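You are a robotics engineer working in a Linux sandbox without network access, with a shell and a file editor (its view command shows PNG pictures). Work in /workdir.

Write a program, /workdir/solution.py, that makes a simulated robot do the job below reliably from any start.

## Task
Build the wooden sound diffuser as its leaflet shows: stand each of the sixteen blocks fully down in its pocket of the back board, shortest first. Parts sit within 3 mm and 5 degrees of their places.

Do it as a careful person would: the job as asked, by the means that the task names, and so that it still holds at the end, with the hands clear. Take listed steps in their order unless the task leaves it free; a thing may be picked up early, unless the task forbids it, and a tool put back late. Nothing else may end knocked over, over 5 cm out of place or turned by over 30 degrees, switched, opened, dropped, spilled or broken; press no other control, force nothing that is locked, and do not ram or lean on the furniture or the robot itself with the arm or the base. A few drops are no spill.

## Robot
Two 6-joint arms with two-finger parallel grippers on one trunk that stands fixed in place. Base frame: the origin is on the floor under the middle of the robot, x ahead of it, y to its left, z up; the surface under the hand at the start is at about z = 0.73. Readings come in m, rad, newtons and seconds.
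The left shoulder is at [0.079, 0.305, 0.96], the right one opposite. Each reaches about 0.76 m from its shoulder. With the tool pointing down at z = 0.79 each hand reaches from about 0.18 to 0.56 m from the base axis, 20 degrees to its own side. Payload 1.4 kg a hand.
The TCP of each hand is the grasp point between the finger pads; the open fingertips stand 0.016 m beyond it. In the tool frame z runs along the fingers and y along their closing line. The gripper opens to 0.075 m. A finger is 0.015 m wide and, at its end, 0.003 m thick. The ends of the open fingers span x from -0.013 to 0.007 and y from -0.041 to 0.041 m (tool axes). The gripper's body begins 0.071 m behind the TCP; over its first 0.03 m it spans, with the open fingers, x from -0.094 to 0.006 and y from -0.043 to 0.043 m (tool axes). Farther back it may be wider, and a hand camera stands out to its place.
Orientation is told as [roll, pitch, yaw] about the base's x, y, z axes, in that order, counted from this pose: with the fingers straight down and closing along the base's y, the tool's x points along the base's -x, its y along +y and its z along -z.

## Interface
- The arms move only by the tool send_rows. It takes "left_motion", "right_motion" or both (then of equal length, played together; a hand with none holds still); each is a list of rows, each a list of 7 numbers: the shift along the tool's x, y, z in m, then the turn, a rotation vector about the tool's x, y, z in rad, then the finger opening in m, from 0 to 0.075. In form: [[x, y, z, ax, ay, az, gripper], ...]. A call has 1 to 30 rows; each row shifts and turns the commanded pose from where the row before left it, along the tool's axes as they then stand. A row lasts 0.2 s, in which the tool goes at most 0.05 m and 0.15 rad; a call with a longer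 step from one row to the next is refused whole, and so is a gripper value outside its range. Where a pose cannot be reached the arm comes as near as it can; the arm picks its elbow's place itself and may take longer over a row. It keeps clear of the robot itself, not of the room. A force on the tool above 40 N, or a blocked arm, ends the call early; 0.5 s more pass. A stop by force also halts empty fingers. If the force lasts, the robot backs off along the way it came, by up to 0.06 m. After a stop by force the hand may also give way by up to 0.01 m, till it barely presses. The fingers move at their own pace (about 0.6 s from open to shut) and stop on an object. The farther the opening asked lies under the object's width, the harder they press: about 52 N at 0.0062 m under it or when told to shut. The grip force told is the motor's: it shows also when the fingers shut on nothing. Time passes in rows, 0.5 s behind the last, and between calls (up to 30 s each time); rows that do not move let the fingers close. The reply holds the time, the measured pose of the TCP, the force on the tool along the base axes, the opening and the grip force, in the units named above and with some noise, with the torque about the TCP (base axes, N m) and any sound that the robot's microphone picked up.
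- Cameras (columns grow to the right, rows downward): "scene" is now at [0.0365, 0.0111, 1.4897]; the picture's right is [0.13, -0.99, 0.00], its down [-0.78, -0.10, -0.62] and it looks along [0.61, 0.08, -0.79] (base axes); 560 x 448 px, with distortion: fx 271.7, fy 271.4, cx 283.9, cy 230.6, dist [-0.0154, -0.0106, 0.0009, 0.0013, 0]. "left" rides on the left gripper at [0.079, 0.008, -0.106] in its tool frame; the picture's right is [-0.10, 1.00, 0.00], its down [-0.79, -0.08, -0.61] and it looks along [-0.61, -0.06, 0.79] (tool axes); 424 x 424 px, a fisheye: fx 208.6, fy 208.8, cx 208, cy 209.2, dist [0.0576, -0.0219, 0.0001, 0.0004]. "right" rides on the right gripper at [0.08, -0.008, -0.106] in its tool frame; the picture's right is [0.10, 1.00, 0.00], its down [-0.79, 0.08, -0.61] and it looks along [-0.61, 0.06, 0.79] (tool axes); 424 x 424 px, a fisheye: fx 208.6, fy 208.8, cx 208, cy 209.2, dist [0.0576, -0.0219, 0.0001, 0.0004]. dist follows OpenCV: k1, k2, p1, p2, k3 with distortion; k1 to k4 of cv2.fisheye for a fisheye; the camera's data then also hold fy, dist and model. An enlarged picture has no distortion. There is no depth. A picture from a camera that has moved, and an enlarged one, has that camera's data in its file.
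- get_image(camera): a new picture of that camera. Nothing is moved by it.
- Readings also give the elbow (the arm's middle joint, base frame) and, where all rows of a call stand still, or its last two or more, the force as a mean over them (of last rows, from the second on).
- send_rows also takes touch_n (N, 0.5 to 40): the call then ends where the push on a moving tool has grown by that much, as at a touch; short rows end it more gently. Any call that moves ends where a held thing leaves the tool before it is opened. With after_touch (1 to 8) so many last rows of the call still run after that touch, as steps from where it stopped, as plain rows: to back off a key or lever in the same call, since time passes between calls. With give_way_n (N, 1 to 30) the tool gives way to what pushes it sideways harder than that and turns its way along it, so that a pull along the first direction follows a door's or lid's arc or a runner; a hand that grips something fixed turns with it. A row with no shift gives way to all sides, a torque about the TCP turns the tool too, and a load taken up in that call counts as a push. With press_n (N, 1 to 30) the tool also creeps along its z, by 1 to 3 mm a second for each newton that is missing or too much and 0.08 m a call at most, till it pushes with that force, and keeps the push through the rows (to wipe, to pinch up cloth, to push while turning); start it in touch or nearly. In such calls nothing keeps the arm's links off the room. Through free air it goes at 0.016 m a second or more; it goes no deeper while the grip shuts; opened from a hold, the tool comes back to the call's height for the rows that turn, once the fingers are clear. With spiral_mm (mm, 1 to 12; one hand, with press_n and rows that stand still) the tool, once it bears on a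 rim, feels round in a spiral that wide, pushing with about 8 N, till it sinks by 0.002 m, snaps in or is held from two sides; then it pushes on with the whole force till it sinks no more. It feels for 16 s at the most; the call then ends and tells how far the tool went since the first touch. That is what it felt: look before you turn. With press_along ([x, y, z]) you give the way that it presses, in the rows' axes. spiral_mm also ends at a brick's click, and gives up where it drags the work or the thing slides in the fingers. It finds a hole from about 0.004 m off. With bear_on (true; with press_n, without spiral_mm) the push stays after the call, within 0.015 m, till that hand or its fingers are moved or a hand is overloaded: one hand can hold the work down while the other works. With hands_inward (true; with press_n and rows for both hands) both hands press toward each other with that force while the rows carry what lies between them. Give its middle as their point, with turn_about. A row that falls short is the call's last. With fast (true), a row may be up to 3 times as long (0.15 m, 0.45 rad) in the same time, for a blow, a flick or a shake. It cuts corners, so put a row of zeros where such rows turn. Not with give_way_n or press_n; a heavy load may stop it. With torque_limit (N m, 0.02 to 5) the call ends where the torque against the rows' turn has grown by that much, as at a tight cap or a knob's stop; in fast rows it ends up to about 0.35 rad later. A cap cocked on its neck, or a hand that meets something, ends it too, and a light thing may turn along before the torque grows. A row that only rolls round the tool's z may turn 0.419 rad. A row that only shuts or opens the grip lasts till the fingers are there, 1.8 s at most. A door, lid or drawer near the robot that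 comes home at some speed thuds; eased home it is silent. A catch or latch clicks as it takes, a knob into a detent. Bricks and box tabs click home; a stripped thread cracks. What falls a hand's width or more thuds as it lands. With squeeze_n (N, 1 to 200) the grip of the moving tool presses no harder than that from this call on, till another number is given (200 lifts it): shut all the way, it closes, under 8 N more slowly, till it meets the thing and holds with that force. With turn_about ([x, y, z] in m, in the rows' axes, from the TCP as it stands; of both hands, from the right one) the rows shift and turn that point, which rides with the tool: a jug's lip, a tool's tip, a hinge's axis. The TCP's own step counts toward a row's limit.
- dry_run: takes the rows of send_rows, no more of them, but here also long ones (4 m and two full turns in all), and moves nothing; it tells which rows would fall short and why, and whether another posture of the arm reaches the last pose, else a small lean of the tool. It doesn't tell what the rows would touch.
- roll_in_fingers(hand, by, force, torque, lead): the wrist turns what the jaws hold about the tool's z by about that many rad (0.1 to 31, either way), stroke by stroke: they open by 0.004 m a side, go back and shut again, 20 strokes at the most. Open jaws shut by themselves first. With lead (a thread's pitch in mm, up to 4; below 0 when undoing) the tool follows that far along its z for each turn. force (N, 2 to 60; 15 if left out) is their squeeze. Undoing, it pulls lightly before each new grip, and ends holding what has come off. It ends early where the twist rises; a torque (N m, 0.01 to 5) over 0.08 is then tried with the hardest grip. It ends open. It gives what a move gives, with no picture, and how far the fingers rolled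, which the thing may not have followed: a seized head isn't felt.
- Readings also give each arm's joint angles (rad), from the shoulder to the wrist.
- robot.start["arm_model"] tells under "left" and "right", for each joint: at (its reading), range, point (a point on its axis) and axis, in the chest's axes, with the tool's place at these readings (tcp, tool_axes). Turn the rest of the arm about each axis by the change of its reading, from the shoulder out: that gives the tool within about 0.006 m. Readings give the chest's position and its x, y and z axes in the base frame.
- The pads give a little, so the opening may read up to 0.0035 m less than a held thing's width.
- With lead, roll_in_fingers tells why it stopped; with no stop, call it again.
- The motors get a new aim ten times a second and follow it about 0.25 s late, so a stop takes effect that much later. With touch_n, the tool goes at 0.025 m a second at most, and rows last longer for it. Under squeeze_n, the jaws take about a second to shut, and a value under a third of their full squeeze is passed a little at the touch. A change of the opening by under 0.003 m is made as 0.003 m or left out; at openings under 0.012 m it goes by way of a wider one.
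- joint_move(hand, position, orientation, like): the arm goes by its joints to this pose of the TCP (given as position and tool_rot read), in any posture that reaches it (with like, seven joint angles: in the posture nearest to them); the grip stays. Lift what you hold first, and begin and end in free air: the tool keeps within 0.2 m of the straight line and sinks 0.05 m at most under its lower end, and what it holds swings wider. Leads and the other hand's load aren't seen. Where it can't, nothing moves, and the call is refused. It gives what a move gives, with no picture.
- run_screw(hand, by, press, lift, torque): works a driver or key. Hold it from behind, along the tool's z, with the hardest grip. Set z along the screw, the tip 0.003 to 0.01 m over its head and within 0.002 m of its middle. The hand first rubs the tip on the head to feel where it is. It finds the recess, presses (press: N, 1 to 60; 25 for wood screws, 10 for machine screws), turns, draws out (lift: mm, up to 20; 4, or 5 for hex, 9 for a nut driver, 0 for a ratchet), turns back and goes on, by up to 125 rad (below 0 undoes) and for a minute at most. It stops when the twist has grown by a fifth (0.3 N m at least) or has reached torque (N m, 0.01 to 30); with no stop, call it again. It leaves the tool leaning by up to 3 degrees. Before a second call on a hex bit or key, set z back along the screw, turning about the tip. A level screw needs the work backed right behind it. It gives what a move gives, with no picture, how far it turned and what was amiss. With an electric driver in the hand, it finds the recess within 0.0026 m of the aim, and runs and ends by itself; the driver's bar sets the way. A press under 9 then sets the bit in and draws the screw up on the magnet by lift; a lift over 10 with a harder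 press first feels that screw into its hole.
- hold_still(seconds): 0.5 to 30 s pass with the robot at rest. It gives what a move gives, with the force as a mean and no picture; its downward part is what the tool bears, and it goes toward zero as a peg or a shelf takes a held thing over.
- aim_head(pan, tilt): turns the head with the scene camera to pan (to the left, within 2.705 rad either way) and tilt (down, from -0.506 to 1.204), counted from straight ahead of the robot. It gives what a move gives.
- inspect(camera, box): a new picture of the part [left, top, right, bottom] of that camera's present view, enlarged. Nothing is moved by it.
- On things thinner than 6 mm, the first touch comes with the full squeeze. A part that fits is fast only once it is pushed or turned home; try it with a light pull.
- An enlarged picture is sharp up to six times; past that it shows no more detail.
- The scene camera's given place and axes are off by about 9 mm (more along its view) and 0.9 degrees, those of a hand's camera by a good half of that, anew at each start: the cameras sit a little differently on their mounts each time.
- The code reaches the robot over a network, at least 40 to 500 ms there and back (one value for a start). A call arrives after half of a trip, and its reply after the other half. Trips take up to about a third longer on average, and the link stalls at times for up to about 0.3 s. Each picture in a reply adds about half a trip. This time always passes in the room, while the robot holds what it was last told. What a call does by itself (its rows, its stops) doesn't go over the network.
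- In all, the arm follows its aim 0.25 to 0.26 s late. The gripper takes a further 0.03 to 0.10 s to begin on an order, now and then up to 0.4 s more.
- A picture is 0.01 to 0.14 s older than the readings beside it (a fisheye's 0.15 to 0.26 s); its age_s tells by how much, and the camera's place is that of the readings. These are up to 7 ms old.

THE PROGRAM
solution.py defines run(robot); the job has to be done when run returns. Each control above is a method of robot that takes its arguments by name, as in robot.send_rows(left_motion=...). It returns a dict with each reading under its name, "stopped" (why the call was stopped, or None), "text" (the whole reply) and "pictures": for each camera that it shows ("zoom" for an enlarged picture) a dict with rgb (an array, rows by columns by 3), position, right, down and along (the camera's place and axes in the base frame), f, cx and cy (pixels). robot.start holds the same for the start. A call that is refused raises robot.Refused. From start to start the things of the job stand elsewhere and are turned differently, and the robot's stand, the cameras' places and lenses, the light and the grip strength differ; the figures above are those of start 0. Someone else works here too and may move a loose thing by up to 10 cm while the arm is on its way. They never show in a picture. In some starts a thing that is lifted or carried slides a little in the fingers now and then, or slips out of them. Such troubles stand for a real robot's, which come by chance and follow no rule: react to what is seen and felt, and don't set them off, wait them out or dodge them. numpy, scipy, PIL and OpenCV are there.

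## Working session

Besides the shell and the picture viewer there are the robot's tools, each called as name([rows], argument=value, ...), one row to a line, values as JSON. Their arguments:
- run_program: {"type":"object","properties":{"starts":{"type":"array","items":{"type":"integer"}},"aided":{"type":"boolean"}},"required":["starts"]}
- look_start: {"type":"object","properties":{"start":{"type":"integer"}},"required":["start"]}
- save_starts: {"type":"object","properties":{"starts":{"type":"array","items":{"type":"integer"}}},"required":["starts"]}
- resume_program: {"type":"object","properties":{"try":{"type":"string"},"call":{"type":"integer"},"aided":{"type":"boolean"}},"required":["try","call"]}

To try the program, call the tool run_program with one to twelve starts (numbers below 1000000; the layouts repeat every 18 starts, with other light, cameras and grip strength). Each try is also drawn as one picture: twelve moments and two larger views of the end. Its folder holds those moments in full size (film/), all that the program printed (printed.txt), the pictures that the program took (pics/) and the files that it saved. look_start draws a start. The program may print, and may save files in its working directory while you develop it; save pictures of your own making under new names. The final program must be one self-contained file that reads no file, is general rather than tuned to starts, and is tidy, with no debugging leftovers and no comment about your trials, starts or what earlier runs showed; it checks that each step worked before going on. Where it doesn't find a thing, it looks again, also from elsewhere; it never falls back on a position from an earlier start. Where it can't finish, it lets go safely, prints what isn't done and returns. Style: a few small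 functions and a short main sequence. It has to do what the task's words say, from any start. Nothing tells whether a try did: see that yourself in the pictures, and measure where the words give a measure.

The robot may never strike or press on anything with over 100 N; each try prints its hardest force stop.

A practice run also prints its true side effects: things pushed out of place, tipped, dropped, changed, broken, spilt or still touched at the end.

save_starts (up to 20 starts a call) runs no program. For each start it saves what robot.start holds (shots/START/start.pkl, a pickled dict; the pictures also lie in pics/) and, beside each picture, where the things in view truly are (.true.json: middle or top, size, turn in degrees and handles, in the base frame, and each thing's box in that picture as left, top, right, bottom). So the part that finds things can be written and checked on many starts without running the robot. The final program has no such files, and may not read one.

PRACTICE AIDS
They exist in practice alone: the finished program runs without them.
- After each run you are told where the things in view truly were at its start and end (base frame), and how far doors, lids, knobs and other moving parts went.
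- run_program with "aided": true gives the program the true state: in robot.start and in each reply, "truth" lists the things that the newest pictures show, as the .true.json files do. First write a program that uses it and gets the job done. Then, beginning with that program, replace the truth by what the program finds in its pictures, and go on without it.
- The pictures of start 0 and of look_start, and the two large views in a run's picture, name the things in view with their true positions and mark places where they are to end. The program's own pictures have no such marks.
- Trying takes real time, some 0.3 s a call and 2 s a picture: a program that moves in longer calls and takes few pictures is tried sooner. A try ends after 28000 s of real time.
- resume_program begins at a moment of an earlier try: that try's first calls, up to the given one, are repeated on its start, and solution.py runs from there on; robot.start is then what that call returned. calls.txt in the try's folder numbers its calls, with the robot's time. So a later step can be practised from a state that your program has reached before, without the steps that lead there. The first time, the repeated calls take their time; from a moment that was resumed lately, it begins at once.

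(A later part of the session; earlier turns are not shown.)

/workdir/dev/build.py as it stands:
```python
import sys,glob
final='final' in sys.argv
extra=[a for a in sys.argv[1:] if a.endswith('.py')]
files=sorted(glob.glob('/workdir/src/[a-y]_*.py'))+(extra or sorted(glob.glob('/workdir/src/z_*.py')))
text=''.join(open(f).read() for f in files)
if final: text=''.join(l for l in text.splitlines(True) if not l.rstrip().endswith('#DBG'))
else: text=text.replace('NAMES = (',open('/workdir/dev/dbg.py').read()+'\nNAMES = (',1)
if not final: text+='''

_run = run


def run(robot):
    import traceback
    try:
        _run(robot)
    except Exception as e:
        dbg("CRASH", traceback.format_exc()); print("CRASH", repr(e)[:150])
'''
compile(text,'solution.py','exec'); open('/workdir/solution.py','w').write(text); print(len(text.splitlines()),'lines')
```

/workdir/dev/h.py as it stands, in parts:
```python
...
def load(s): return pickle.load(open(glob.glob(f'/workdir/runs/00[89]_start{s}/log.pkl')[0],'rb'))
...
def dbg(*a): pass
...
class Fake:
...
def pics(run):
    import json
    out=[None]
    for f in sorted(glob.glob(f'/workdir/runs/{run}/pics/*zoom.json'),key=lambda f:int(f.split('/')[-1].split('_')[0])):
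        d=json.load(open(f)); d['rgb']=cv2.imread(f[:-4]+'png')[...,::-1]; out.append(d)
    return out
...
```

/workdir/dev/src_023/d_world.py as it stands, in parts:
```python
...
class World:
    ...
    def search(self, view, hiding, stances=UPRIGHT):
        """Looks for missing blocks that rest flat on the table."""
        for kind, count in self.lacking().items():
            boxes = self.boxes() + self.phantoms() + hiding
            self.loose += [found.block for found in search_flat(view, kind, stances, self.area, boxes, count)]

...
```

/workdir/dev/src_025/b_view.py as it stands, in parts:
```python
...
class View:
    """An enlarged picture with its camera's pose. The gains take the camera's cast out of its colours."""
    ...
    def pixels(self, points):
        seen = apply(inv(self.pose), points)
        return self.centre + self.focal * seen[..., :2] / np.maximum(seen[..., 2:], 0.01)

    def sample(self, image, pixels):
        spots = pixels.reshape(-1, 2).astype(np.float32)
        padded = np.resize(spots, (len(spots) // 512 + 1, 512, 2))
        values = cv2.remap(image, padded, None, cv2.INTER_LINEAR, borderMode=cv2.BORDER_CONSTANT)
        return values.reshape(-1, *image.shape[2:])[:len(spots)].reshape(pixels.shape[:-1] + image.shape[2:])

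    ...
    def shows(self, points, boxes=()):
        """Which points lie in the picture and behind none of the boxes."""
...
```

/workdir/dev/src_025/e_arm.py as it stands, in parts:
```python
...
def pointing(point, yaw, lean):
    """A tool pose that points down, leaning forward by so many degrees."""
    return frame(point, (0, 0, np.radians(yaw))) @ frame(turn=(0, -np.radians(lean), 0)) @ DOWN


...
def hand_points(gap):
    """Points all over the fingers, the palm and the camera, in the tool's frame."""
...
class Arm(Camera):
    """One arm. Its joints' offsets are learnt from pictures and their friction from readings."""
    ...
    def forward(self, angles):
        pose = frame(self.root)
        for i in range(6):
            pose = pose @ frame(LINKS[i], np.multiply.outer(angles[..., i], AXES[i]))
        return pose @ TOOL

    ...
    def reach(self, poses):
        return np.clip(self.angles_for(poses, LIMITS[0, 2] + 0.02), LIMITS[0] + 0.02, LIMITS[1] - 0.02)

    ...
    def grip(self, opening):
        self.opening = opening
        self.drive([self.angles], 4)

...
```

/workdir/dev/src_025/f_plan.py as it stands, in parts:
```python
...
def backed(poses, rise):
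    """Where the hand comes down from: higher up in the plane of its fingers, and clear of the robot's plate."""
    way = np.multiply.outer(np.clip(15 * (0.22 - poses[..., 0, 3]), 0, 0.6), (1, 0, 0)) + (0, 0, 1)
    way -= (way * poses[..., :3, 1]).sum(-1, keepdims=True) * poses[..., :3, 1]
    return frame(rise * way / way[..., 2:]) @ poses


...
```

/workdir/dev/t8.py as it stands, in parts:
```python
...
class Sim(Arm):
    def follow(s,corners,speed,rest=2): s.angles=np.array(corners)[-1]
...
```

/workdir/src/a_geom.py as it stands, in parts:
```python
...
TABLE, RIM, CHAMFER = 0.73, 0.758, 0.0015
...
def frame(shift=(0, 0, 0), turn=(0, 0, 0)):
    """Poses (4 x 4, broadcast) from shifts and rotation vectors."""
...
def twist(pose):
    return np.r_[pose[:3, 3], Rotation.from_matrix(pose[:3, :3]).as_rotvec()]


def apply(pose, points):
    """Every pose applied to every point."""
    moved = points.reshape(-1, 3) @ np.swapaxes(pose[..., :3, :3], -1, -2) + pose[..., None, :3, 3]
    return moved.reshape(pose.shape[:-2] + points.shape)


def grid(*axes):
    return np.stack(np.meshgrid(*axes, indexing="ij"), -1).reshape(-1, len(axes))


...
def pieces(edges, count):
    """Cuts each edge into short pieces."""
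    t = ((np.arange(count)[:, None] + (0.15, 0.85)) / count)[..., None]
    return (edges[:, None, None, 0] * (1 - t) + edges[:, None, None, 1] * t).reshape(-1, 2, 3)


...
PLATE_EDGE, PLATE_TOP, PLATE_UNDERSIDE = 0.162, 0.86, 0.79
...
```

View /workdir/dev/z.png

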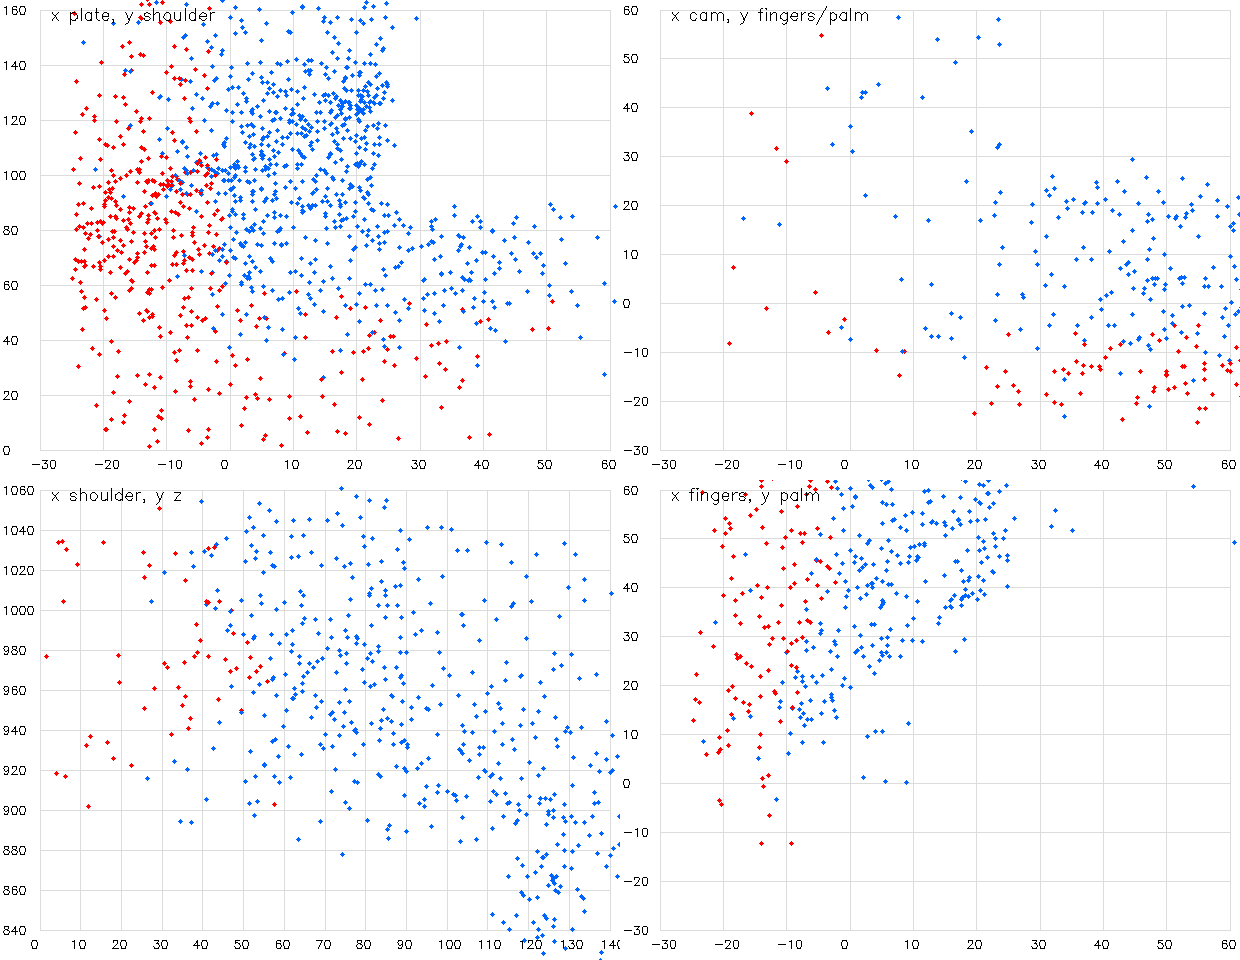

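```bash
cd /workdir/dev; cat > u4.py <<'EOF'
from h import *
import re
L=sum((pickle.load(open(f,'rb')) for f in glob.glob('../runs/029_start*/dry.pkl')),[]); L=[l for l in L if 'row 1' not in l[2]]
A=Arm(Fake(0),'right'); H=hand_points(.06); G=np.array([l[0] for l in L]); bad=np.array(['row 2' in l[2] for l in L]); P=apply(G,H); x,y,z=np.moveaxis(P,-1,0)
plate=((x<PLATE_EDGE+np.where(z>PLATE_UNDERSIDE,0,-.02))&(z<PLATE_TOP)).any(1)
k=~plate; print('plate',plate.sum(),(plate&~bad).sum(),'rest',k.sum(),bad[k].sum())
best=[]
for cx in np.arange(.03,.1,.005):
  for cz in np.arange(.94,1.01,.005):
    for sy in (.6,.8,1):
      for sz in (.3,.4,.5,.6,.8,1):
        d=np.sqrt((x[k]-cx)**2+(sy*(y[k]+.3))**2+(sz*(z[k]-cz))**2).min(1); b=np.sort(d[bad[k]])
        best.append(((d[~bad[k]]<b[-3]).sum(),(d[~bad[k]]<b[-1]).sum(),cx,cz,sy,sz,*b[-4:]))
best=np.array(sorted(best)); print(best[:8]); print(best[(best[:,4]==1)&(best[:,5]==1)][:4]); print(best[(best[:,4]==1)][:4])
d=np.hypot(x[k]-.06,y[k]+.3).min(1); print('cylinder .06',(d[~bad[k]]<.06).sum())
def test(cx,cz,sy,sz):
    for bx in (.175,.185,.195):
        o=[]
        for lean in (-15,-5,3,10):
            Q=apply(np.array([backed(pointing((bx,-.373,.783),0,lean)[None],r)[0] for r in (0,.028,.05,.07)]),H)
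            o.append('%d:%s'%(lean,(np.sqrt((Q[...,0]-cx)**2+(sy*(Q[...,1]+.3))**2+(sz*(Q[...,2]-cz))**2).min(1)*1e3).round()))
        print(bx,*o)
test(*best[0,2:6]); test(*best[(best[:,4]==1)&(best[:,5]==1)][0,2:6])
EOF
python u4.py; dev=1; ./lg 025_start102 | grep -B6 -A4 'SHORT' | cut -c1-200 | head -40
```

```text
plate 514 115 rest 833 78
[[ 31.     96.      0.065   0.95    1.      0.6     0.052   0.052   0.053   0.063]
 [ 32.    100.      0.075   0.955   0.8     0.5     0.04    0.04    0.043   0.051]
 [ 33.     72.      0.04    0.96    1.      0.8     0.074   0.075   0.078   0.081]
 [ 33.     72.      0.055   0.955   1.      0.6     0.06    0.06    0.063   0.067]
 [ 33.     73.      0.07    0.955   0.8     0.5     0.044   0.045   0.047   0.052]
 [ 33.     82.      0.065   0.96    0.8     0.6     0.049   0.05    0.053   0.057]
 [ 33.     86.      0.075   0.95    0.8     0.5     0.041   0.041   0.042   0.05 ]
 [ 34.     58.      0.05    0.955   1.      0.6     0.064   0.065   0.068   0.069]]
[[ 44.    130.      0.04    0.965   1.      1.      0.077   0.078   0.087   0.091]
 [ 46.    141.      0.045   0.965   1.      1.      0.075   0.075   0.085   0.089]
 [ 47.     85.      0.03    0.96    1.      1.      0.087   0.088   0.089   0.093]
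 [ 47.     96.      0.035   0.96    1.      1.      0.083   0.083   0.086   0.09 ]]
[[31.    96.     0.065  0.95   1.     0.6    0.052  0.052  0.053  0.063]
 [33.    72.     0.04   0.96   1.     0.8    0.074  0.075  0.078  0.081]
 [33.    72.     0.055  0.955  1.     0.6    0.06   0.06   0.063  0.067]
 [34.    58.     0.05   0.955  1.     0.6    0.064  0.065  0.068  0.069]]
cylinder .06 81
0.175 -15:[64. 72. 83. 94.] -5:[53. 59. 66. 75.] 3:[53. 51. 57. 64.] 10:[56. 50. 50. 56.]
0.185 -15:[70. 78. 88. 98.] -5:[57. 64. 70. 79.] 3:[53. 54. 60. 67.] 10:[56. 51. 52. 58.]
0.195 -15:[77. 83. 90. 98.] -5:[62. 67. 72. 79.] 3:[55. 56. 62. 66.] 10:[56. 52. 53. 58.]
0.175 -15:[ 87.  94. 103. 116.] -5:[72. 76. 86. 95.] 3:[71. 65. 71. 82.] 10:[79. 64. 62. 69.]
0.185 -15:[ 95. 101. 109. 120.] -5:[78. 83. 91. 99.] 3:[75. 70. 76. 86.] 10:[80. 67. 66. 73.]
0.195 -15:[103. 106. 111. 120.] -5:[85. 87. 93. 98.] 3:[80. 74. 78. 86.] 10:[83. 70. 67. 72.]
464 p93 survey 5 11 {} 
464 p93 MOVE orange right 12 0.8 [0.24 -0.31 0.75] lean 10 [0.31 0.02]
464 p93 travel right lifts [0. 0. 0. 0.24 43.91] tries 1 lack -31.2
468 p94 look right score 0.76 fix [-1.9 -1.7 -7.9 -0.7 0.3 0.1]
468 p94 REPLANNED 0.7984570382193974
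468 p94 travel right lifts [0. 4.15 17.4 30.87 43.91] tries 1 lack -70.0
470 p94 SHORT right hand out of reach, approached as far as the arm can: row 6 (row 6: the arm would meet the robot's body; short by 0.0 m and 0.122 rad)
470 p95 look right score 0.88 fix [0.9 -0.1 0.1 0.6 -0.5 0.3]
481 p96 look right score 0.88 fix [1.9 -0.8 -1.3 -0.4 0. 0.]
499 p96 trim 7 [-49.21 3.35 1524.25]
519 p96 margin 0.016 at grasp [10. 11.8 0.4 6.9 3.4 57.7]
```

```bash
cd /workdir/dev; cat > z_ex11.py <<'EOF'


def run(robot):
    import re
    arm = Arm(robot, "right")
    arm.follow(arm.reach(pointing((0.34, -0.3, 0.95), 0, 0))[None], 0.15)
    arm.grip(0.06)
    start, out = arm.forward(arm.aims), open("dry.txt", "w")
    for yaw, lean, opening in ((0, -15, .06), (0, -5, .06), (0, 3, .06), (0, 10, .06), (0, 15, .06), (4, 3, .06), (-4, 3, .06), (45, -35, .072), (45, -25, .072), (45, -45, .072)):
        for y in (-0.358, -0.373, -0.388):
            line = []
            for x in (0.168, 0.176, 0.184, 0.192, 0.2):
                goal = pointing((x, y, 0.783), yaw, lean)
                poses = [start, frame((0.09, 0, 0.08)) @ goal] + [backed(goal, r) for r in (0.07, 0.05, 0.035, 0.018, 0)]
                text = robot.dry_run(right_motion=[[*map(float, twist(inv(a) @ b)), opening] for a, b in zip(poses, poses[1:])])["text"]
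                m = re.search(r"short: row ([\d, ]+) \(.*short by ([\d.]+) m", text)
                line.append("%-16s" % (m.group(1).replace(", ", "") + ":" + m.group(2) if m else "ok"))
            print(yaw, lean, y, *line, file=out, flush=True)
EOF
python build.py z_ex11.py; cat > u5.py <<'EOF'
from h import *
TC=pickle.load(open('truecam.pkl','rb')); import re
xs,zs=np.arange(.135,.185,.001),np.arange(.77,.91,.002); tot=np.zeros((len(xs),len(zs))); N=0
for s in (107,76,78,81,84,87):
    run=f'027_start{s}'; P=pics(run); l=[x for x in open(f'../runs/{run}/dbg.txt') if ' board ' in x][0]; v=np.array(re.findall(r'-?\d+\.\d*',l),float)[6:12]
    T=frame(v[:3]/1e3,np.radians(v[3:]))@inv(frame((*TC[s%18][1][:2,3],RIM)))
    for (n,pose,_,gains,boxes,b,again),*_ in pickle.load(open(f'../runs/{run}/second.pkl','rb')):
        if b[0][0,3]>.24: continue
        V=View(P[n],gains); V.pose=inv(T)@pose; y=b[0][1,3]
        if abs(y)>.4: continue
        e=pieces(np.array([[(0,y-.06,0),(0,y+.06,0)]]),16); G=grid(xs,[0],zs)
        ends=V.pixels(apply(frame(G),e)); al=ends[:,:,1]-ends[:,:,0]; nn=al[...,::-1]*(-1,1)/norm(al,axis=-1,keepdims=True); m=ends.mean(2)
        d=norm(V.sample(V.tone,m+1.5*nn)-V.sample(V.tone,m-1.5*nn),axis=-1)*V.shows(apply(frame(G),e.mean(1))); tot+=np.minimum(d,1.5).mean(1).reshape(len(xs),-1); N+=1
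print(N); im=cv2.resize(np.uint8(255*tot/tot.max()).T[::-1],None,fx=12,fy=8,interpolation=cv2.INTER_NEAREST); cv2.imwrite('z.png',im)
for i in np.argsort(-tot.ravel())[:10]: print('%.3f %.3f %.2f'%(xs[i//len(zs)],zs[i%len(zs)],tot.ravel()[i]/N))
EOF
python u5.py
```

```text
1603 lines
18
0.161 0.774 1.18
0.161 0.776 1.17
0.161 0.772 1.16
0.162 0.784 1.16
0.162 0.782 1.16
0.161 0.778 1.16
0.160 0.770 1.15
0.160 0.772 1.14
0.162 0.780 1.14
0.162 0.786 1.13
```

run_program(starts=[94], aided=true)

```text
start 94: the program ran to its end; ended at 22 s after 152 calls; force stops 0; side effects: none; picture: runs/030_start94/film.png
truly, at the start (base frame, m): pale diffuser block middle [0.344, -0.193, 0.745], turned -12.0 degrees; pale diffuser block middle [0.474, 0.177, 0.745], turned 137.0 degrees; pale diffuser block middle [0.315, 0.114, 0.745], turned -38.0 degrees; pale diffuser block middle [0.476, -0.212, 0.745], turned -31.0 degrees; orange diffuser block middle [0.383, 0.12, 0.755], turned -91.0 degrees; orange diffuser block middle [0.182, -0.228, 0.755], turned -156.0 degrees; orange diffuser block middle [0.185, -0.373, 0.755], turned 0.0 degrees; orange diffuser block middle [0.488, 0.011, 0.755], turned -90.0 degrees; teal diffuser block middle [0.477, -0.085, 0.765], turned 156.0 degrees; teal diffuser block middle [0.504, -0.301, 0.765], turned 82.0 degrees; teal diffuser block middle [0.253, -0.206, 0.765], turned -138.0 degrees; teal diffuser block middle [0.477, 0.094, 0.765], turned 132.0 degrees; dark diffuser block middle [0.248, -0.331, 0.775], turned 111.0 degrees; dark diffuser block middle [0.387, 0.185, 0.775], turned -88.0 degrees; dark diffuser block middle [0.234, 0.143, 0.775], turned -19.0 degrees; dark diffuser block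 middle [0.411, -0.264, 0.775], turned -179.0 degrees
truly, at the end (base frame, m): pale diffuser block middle [0.344, -0.193, 0.745], turned -12.0 degrees; pale diffuser block middle [0.474, 0.177, 0.745], turned 137.0 degrees; pale diffuser block middle [0.315, 0.114, 0.745], turned -38.0 degrees; pale diffuser block middle [0.476, -0.212, 0.745], turned -31.0 degrees; orange diffuser block middle [0.383, 0.12, 0.755], turned -91.0 degrees; orange diffuser block middle [0.182, -0.228, 0.755], turned -156.0 degrees; orange diffuser block middle [0.185, -0.373, 0.755], turned 0.0 degrees; orange diffuser block middle [0.488, 0.011, 0.755], turned -90.0 degrees; teal diffuser block middle [0.477, -0.085, 0.765], turned 156.0 degrees; teal diffuser block middle [0.504, -0.301, 0.765], turned 82.0 degrees; teal diffuser block middle [0.253, -0.206, 0.765], turned -138.0 degrees; teal diffuser block middle [0.477, 0.094, 0.765], turned 132.0 degrees; dark diffuser block middle [0.248, -0.331, 0.775], turned 111.0 degrees; dark diffuser block middle [0.387, 0.185, 0.775], turned -88.0 degrees; dark diffuser block middle [0.234, 0.143, 0.775], turned -19.0 degrees; dark diffuser block middle [0.411, -0.264, 0.775], turned -179.0 degrees
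```

```bash
cd /workdir; cat runs/030_start94/dry.txt
```

```text
0 -15 -0.358 ok               ok               ok               ok               ok              
0 -15 -0.373 ok               ok               ok               ok               ok              
0 -15 -0.388 ok               ok               ok               ok               ok              
0 -5 -0.358 6:0.005          ok               ok               ok               ok              
0 -5 -0.373 6:0.005          ok               ok               ok               ok              
0 -5 -0.388 6:0.005          ok               ok               ok               ok              
0 3 -0.358 6:0.019          6:0.013          6:0.009          ok               ok              
0 3 -0.373 6:0.012          6:0.008          ok               ok               ok              
0 3 -0.388 6:0.012          ok               ok               ok               ok              
0 10 -0.358 56:0.014         56:0.01          56:0.005         6:0.021          6:0.016         
0 10 -0.373 56:0.008         6:0.024          6:0.021          6:0.015          6:0.01          
0 10 -0.388 6:0.024          6:0.017          6:0.015          6:0.009          6:0.004         
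0 15 -0.358 456:0.007        56:0.023         56:0.017         56:0.014         56:0.011        
0 15 -0.373 56:0.019         56:0.015         56:0.011         56:0.008         56:0.004        
0 15 -0.388 56:0.011         56:0.009         56:0.005         6:0.021          6:0.017         
4 3 -0.358 6:0.019          6:0.011          6:0.007          ok               ok              
4 3 -0.373 6:0.019          6:0.005          ok               ok               ok              
4 3 -0.388 6:0.019          6:0.004          ok               ok               ok              
-4 3 -0.358 6:0.021          6:0.016          6:0.011          6:0.005          ok              
-4 3 -0.373 6:0.017          6:0.011          6:0.005          ok               ok              
-4 3 -0.388 6:0.017          6:0.004          ok               ok               ok              
45 -35 -0.358 23456:0.012      23456:0.003      3456:0.004       56:0.01          ok              
45 -35 -0.373 23456:0.012      23456:0.003      3456:0.005       56:0.01          ok              
45 -35 -0.388 23456:0.012      23456:0.003      3456:0.004       56:0.01          ok              
45 -25 -0.358 23456:0.01       3456:0.02        456:0.017        ok               ok              
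45 -25 -0.373 23456:0.01       3456:0.02        456:0.017        ok               ok              
45 -25 -0.388 23456:0.01       3456:0.02        456:0.017        ok               ok              
45 -45 -0.358 23456:0.01       3456:0.02        456:0.019        56:0.013         ok              
45 -45 -0.373 23456:0.01       3456:0.02        456:0.019        56:0.013         ok              
45 -45 -0.388 23456:0.01       3456:0.02        456:0.019        56:0.013         ok              
```

View /workdir/dev/z.png

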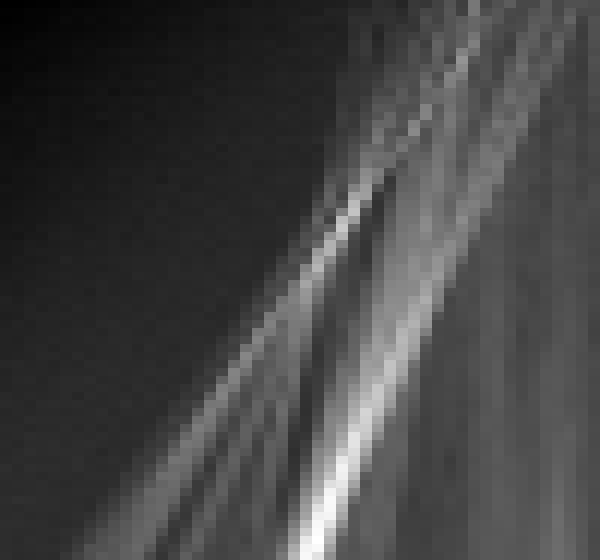

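```bash
cd /workdir; wc -l src/*.py; cat dev/dbg.py
```

```text
  116 src/a_geom.py
  172 src/b_view.py
  206 src/c_things.py
  170 src/d_world.py
  218 src/e_arm.py
  219 src/f_plan.py
  205 src/g_look.py
  220 src/h_act.py
   54 src/z_main.py
 1580 total
import pickle, time
np.set_printoptions(precision=2, suppress=True, linewidth=220)
VERBOSE, SPILL = False, 0.16
_LOG, _N, _T, _LAST = open("dbg.txt", "w"), [0], [0.0], {}


def dbg(*a):
    print("%.0f p%d" % (_T[0], _N[0]), *a, file=_LOG, flush=True)


def deg(t):
    return np.r_[t[:3] * 1e3, np.degrees(t[3:])]


def keep(camera, reply):
    _N[0] += 1
    _LAST.update(reply=reply, truth=reply.get("truth"))


def show(v, world, arm=None, extra=()):
    im = np.ascontiguousarray((255 * (v.rgb / 255.) ** 0.7).astype(np.uint8))
    items = [(world.landmarks(v, arm.boxes() if arm else [])[0], (0, 255, 0))] + [(e, (255, 0, 255)) for e in extra]
    for P, col in items:
        for a, b in v.pixels(P):
            cv2.line(im, tuple(int(x) for x in a * 16), tuple(int(x) for x in b * 16), col, 1, cv2.LINE_AA, 4)
    cv2.imwrite("v%03d.jpg" % _N[0], im[..., ::-1])


def state(tag, world, arms, **more):
    plain = lambda v: None if isinstance(v, View) else [plain(x) for x in v] if isinstance(v, (list, tuple)) else {k: plain(x) for k, x in v.items()} if isinstance(v, dict) else v
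    pickle.dump(dict(world=plain({k: v for k, v in vars(world).items() if k != 'change'}), arms=[plain({k: v for k, v in vars(a).items() if k not in ("robot", "reply")}) for a in arms], **more), open("st_%s.pkl" % tag, "wb"))


def audit(world):
    return ""


_RNG = np.random.default_rng()


def spill(arm, rows):
    if getattr(arm, "drop", False) and len(rows) > 5 and arm.held:
        arm.drop, arm.opening = False, 0.047
        for row in rows[int(_RNG.uniform(0.15, 1.0) * (len(rows) - 1)):]:
            row[6] = 0.047
        return True
```

```bash
cd /workdir; cat src/a_geom.py src/b_view.py
```

```text
"""Builds the skyline diffuser: sixteen blocks, shortest first, into the pockets that the leaflet shows."""
import contextlib
import copy
import functools
import itertools
from collections import namedtuple

import cv2
import numpy as np
from numpy.linalg import inv, norm
from scipy.optimize import linear_sum_assignment
from scipy.spatial.transform import Rotation

NAMES = ("pale", "orange", "teal", "dark")
HEIGHTS = (0.03, 0.05, 0.07, 0.09)
WIDTH, PITCH, POCKET, BOARD_HALF, POCKET_DEPTH = 0.04, 0.045, 0.041, 0.104, 0.0125
TABLE, RIM, CHAMFER = 0.73, 0.758, 0.0015


class Mishap(Exception):
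    """A step has not worked; the table has to be looked at anew."""


# ---------------------------------------------------------------- geometry

def frame(shift=(0, 0, 0), turn=(0, 0, 0)):
    """Poses (4 x 4, broadcast) from shifts and rotation vectors."""
    shift, turn = np.broadcast_arrays(np.array(shift, float), np.array(turn, float))
    pose = np.tile(np.eye(4), shift.shape[:-1] + (1, 1))
    pose[..., :3, :3] = Rotation.from_rotvec(turn.reshape(-1, 3).copy()).as_matrix().reshape(shift.shape + (3,))
    pose[..., :3, 3] = shift
    return pose


def twist(pose):
    return np.r_[pose[:3, 3], Rotation.from_matrix(pose[:3, :3]).as_rotvec()]


def apply(pose, points):
    """Every pose applied to every point."""
    moved = points.reshape(-1, 3) @ np.swapaxes(pose[..., :3, :3], -1, -2) + pose[..., None, :3, 3]
    return moved.reshape(pose.shape[:-2] + points.shape)


def grid(*axes):
    return np.stack(np.meshgrid(*axes, indexing="ij"), -1).reshape(-1, len(axes))


def yawed(angles):
    return frame(turn=np.multiply.outer(angles, (0, 0, 1)))


def square(centre, half):
    corners = np.array([(-1, -1, 0), (1, -1, 0), (1, 1, 0), (-1, 1, 0)]) * half + centre
    return np.stack([corners, np.roll(corners, -1, 0)], 1)


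def pieces(edges, count):
    """Cuts each edge into short pieces."""
    t = ((np.arange(count)[:, None] + (0.15, 0.85)) / count)[..., None]
    return (edges[:, None, None, 0] * (1 - t) + edges[:, None, None, 1] * t).reshape(-1, 2, 3)


def raised(poses, rise):
    return frame(np.multiply.outer(rise, (0, 0, 1))) @ poses


Box = namedtuple("Box", "pose half")
CORNERS = grid((-1, 1), (-1, 1), (-1, 1))
CUBE_EDGES = np.array([(a, b) for a, b in itertools.combinations(CORNERS, 2) if (a != b).sum() == 1])
DOWN = frame(turn=(0, np.pi, 0))
POCKETS = grid(np.linspace(1.5, -1.5, 4) * PITCH, np.linspace(1.5, -1.5, 4) * PITCH, [0])
RIM_EDGES = np.concatenate([pieces(square(centre, POCKET / 2), 3) for centre in POCKETS]
                           + [pieces(square(0, BOARD_HALF), 12)])
RIM_SIGNS = np.r_[np.ones(192), np.zeros(48)]
PLATE_EDGE, PLATE_TOP, PLATE_UNDERSIDE = 0.162, 0.86, 0.79
ROBOT_PLATE = Box(frame((PLATE_EDGE - 0.2, 0, PLATE_TOP - 0.2)), np.array((0.2, 0.4, 0.2)))
CELL, MAP_CORNER, MAP_SHAPE = 0.002, np.array((0.1, -0.6)), (400, 520)


def grown(boxes, margin):
    return [Box(box.pose, box.half + margin) for box in boxes]


def inside(points, box):
    return (abs(apply(inv(box.pose), points)) < box.half).all(-1)


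def disc(radius):
    return cv2.getStructuringElement(cv2.MORPH_ELLIPSE, (2 * int(radius) + 1,) * 2)


def cell_of(points):
    """The cells of a height map that lie under these points."""
    cells = np.clip(np.rint((points[..., :2] - MAP_CORNER) / CELL).astype(np.int32), 0, np.int32(MAP_SHAPE) - 1)
    return cells[..., 0], cells[..., 1]


def rule_out(cells, pose, radius):
    cv2.circle(cells, tuple(map(int, cell_of(pose[:3, 3])[::-1])), int(radius / CELL), 0, -1)


def stamp(heights, boxes):
    """Raises a height map to the tops of these boxes."""
    for box in boxes:
        for axis in np.nonzero(abs(box.pose[2, :3]) > 0.05)[0]:
            spans = [np.linspace(-half, half, int(1600 * half) + 2) for half in box.half]
            spans[axis] = [np.sign(box.pose[2, axis]) * box.half[axis]]
            points = apply(box.pose, grid(*spans))
            np.maximum.at(heights, cell_of(points), points[:, 2])
    return heights


def shortfall(points, heights):
    """How far each set of points would have to rise to lie above a height map."""
    return (heights[cell_of(points)] - points[..., 2]).max(-1)


# ---------------------------------------------------------------- pictures

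class View:
    """An enlarged picture with its camera's pose. The gains take the camera's cast out of its colours."""

    def __init__(self, picture, gains=1):
        rgb = cv2.GaussianBlur(picture["rgb"].astype(np.float32), (0, 0), 0.7)
        root = np.sqrt(rgb + 10)
        self.rgb, self.tone = rgb * np.float32(gains), 3 * root - 2 * root.mean(2, keepdims=True)
        self.focal, self.centre = picture["f"], np.array((picture["cx"], picture["cy"]))
        axes = Rotation.from_matrix(np.column_stack([picture[key] for key in ("right", "down", "along")]))
        self.pose = frame(picture["position"], axes.as_rotvec())

    def pixels(self, points):
        seen = apply(inv(self.pose), points)
        return self.centre + self.focal * seen[..., :2] / np.maximum(seen[..., 2:], 0.01)

    def sample(self, image, pixels):
        spots = pixels.reshape(-1, 2).astype(np.float32)
        padded = np.resize(spots, (len(spots) // 512 + 1, 512, 2))
        values = cv2.remap(image, padded, None, cv2.INTER_LINEAR, borderMode=cv2.BORDER_CONSTANT)
        return values.reshape(-1, *image.shape[2:])[:len(spots)].reshape(pixels.shape[:-1] + image.shape[2:])

    def colours(self, points):
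        return self.sample(self.rgb, self.pixels(points))

    def blank(self, image, boxes):
        """Clears the image where these boxes show."""
        for box in boxes:
            corners = apply(box.pose, CORNERS * (box.half + 0.002))
            if apply(inv(self.pose), corners)[:, 2].min() > 0.01:
                cv2.fillConvexPoly(image, cv2.convexHull(self.pixels(corners).clip(-9999, 9999).astype(np.int32)), 0)
        return image

    def shows(self, points, boxes=()):
        """Which points lie in the picture and behind none of the boxes."""
        pixels = self.pixels(points)
        shown = ((pixels > 3) & (pixels < np.array(self.rgb.shape[1::-1]) - 4)).all(-1)
        for box in boxes:
            back = inv(box.pose)
            eye = apply(back, self.pose[:3, 3])
            ray = apply(back, points) - eye + 1e-9
            one, other = (-box.half - eye) / ray, (box.half - eye) / ray
            enters, leaves = np.minimum(one, other).max(-1), np.maximum(one, other).min(-1)
            shown &= (enters > leaves) | (enters > 1) | (leaves < 0)
        return shown

    def scale(self, point):
        """Pixels to a metre at that point."""
        return self.focal / norm(point - self.pose[:3, 3])

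    def change(self, before):
        """How much each part of a fixed camera's picture has changed, from 0 to 1."""
        change = self.tone - before.tone
        change -= cv2.GaussianBlur(change, (0, 0), 0.035 * self.focal)
        change = norm(change, axis=2) / 3
        return np.clip(change - np.median(change), 0, 1)

    def scan(self, edges, poses, blur, weights=1.0, boxes=()):
        """How well the picture's edges run along the model's, for each of many poses."""
        gx, gy = (cv2.Sobel(self.tone, -1, *order, scale=0.125) for order in ((1, 0), (0, 1)))
        field = np.dstack([(gx * gx - gy * gy).sum(2), (2 * gx * gy).sum(2)])
        field /= (gx * gx + gy * gy).sum(2, keepdims=True) + 0.15
        field = cv2.GaussianBlur(self.blank(field, boxes), (0, 0), blur * self.scale(poses[:, :3, 3].mean(0)))
        scores = []
        for part in np.array_split(poses, len(poses) * len(edges) // 200000 + 1):
            ends = self.pixels(apply(part, edges))
            along = (ends[:, :, 1] - ends[:, :, 0]) @ (1, 1j) + 1e-6
            scores.append(-(self.sample(field, ends.mean(2)) @ (1, 1j) * along.conj() / along).real)
        return (np.concatenate(scores) * weights).mean(1)

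    def measure(self, edges, signs, reach):
        """The normal of each piece of edge, the nearest edge in the picture and its strength."""
        ends = self.pixels(edges)
        along = ends[:, 1] - ends[:, 0]
        normal = along[:, ::-1] * (-1, 1) / (norm(along, axis=1, keepdims=True) + 1e-9)
        steps = np.arange(-int(reach) - 3, int(reach) + 4)
        line = ends[:, None, 0] + np.linspace(0, 1, 7)[:, None] * along[:, None]
        profile = self.sample(self.tone, line[:, :, None] + steps[:, None] * normal[:, None, None]).mean(1)
        slope = profile[:, 2:] - profile[:, :-2]
        strength = norm(slope, axis=2) * np.where(slope.sum(2) * signs[:, None] >= 0, 1, 0.1)
        before, middle, after, steps = strength[:, :-2], strength[:, 1:-1], strength[:, 2:], steps[2:-2]
        merit = ((middle >= before) & (middle > after)) * np.minimum(middle, 1.5 + 0.2 * middle)
        best = np.arange(len(edges)), (merit * np.exp(-1.4 * (steps / reach) ** 2)).argmax(1)
        bend = np.minimum(before + after - 2 * middle, -1e-6)
        offset = steps[best[1]] + np.clip(0.5 * (before - after) / bend, -0.5, 0.5)[best]
        return normal, ends.mean(1) + offset[:, None] * normal, merit[best]

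    def fit(self, edges, pose, slack, reach, signs=0):
        """Draws the model's edges onto the picture's. Gives its pose and which of the pieces agree."""
        if not len(edges):
            return pose, np.zeros(0, bool)
        guess, middles, prior = pose, edges.mean(1), np.diag(1 / np.square(slack))
        for span in np.geomspace(max(reach * self.scale(apply(pose, middles.mean(0))), 2), 2, 5):
            normal, target, strength = self.measure(apply(pose, edges), signs + np.zeros(len(edges)), span)
            for _ in range(3):
                to_camera = inv(self.pose) @ pose
                seen = apply(to_camera, middles)
                miss = ((target - self.pixels(apply(pose, middles))) * normal).sum(1)
                rate = np.c_[normal, -(normal * seen[:, :2]).sum(1) / seen[:, 2]] * self.focal / seen[:, 2:]
                rate = rate @ to_camera[:3, :3]
                rate = np.c_[rate, np.cross(middles, rate)]
                weight = np.minimum(strength, 1) ** 2 / ((span / 4) ** 2 + miss ** 2 / 2)
                step = np.linalg.solve(rate.T * weight @ rate + prior,
                                       rate.T @ (weight * miss) + prior @ twist(inv(pose) @ guess))
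                pose = pose @ frame(step[:3], step[3:])
        return pose, (abs(miss) < 0.8 + 0.0003 * self.focal / seen[:, 2]) & (strength > 0.35)

    def locate(self, edges, poses, slack, reach, signs=0, boxes=()):
        """The pose in which a model fits best, from a coarse set of poses, and its share of agreeing edges."""
        fits = []
        for pose in poses[np.argsort(-self.scan(edges, poses, reach / 3))[:6]]:
            shown = self.shows(apply(pose, edges), boxes).all(1)
            pose, agree = self.fit(edges[shown], pose, slack, reach, (signs + np.zeros(len(edges)))[shown])
            fits.append((pose, agree.sum() / max(len(agree), len(edges) / 2)))
        return max(fits, key=lambda fit: fit[1])

    def register(self, edges, signs, centre, spread):
        """Corrects the camera's pose by edges whose place is known, if the picture bears them out."""
        if len(edges) < 12:
            return False
        shifts = np.linspace(-spread, spread, 2 * int(spread / 0.003) + 1)
        poses = frame(centre + grid(shifts, shifts, (-spread / 2, 0, spread / 2)))
        pose, score = self.locate(edges - centre, poses, np.repeat((0.004, 0.012), 3), min(spread, 0.006), signs)
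        self.score = score  #DBG
        if score > 0.4:
            self.pose = frame(centre) @ inv(pose) @ self.pose
        return score > 0.4


class Camera:
    """A camera whose pose is known as its eye."""

    def __init__(self, robot, name):
        self.robot, self.name, self.lens, self.gains = robot, name, robot.start["pictures"][name], 1

    def picture(self, target, size):
        """An enlarged picture, so many pixels to each side of a point."""
        x, y, z = apply(inv(self.eye), np.array(target))
        spread = 1 / z if self.name == "scene" else np.arctan2(np.hypot(x, y), z) / np.hypot(x, y)
        middle = (self.lens["cx"], self.lens["cy"]) + self.lens["f"] * spread * np.array((x, y))
        full = np.array(self.lens["rgb"].shape[1::-1])
        half = size * full / full[0]
        middle = np.clip(middle, half, full - half)
        reply = self.robot.inspect(camera=self.name, box=[int(edge) for edge in np.r_[middle - half, middle + half]])
        keep(self.name, reply)  #DBG
        view = View(reply["pictures"]["zoom"], self.gains)
        view.pose = self.eye
        view.n = _N[0]  #DBG
        return view

    def boxes(self):
        return []

    def close_up(self, target):
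        return self.picture(target, np.clip(0.11 * self.lens["f"] / norm(target - self.eye[:3, 3]), 48, 150))


class Head(Camera):
    def __init__(self, robot):
        super().__init__(robot, "scene")
        self.eye = None

    def aim(self, pan, tilt):
        self.robot.aim_head(pan=pan, tilt=tilt)
        self.eye = View(self.robot.get_image(camera="scene")["pictures"]["scene"]).pose


def placings(xs, ys, z, yaws):
    return (frame(grid(xs, ys, [z]))[:, None] @ yawed(yaws)).reshape(-1, 4, 4)
```

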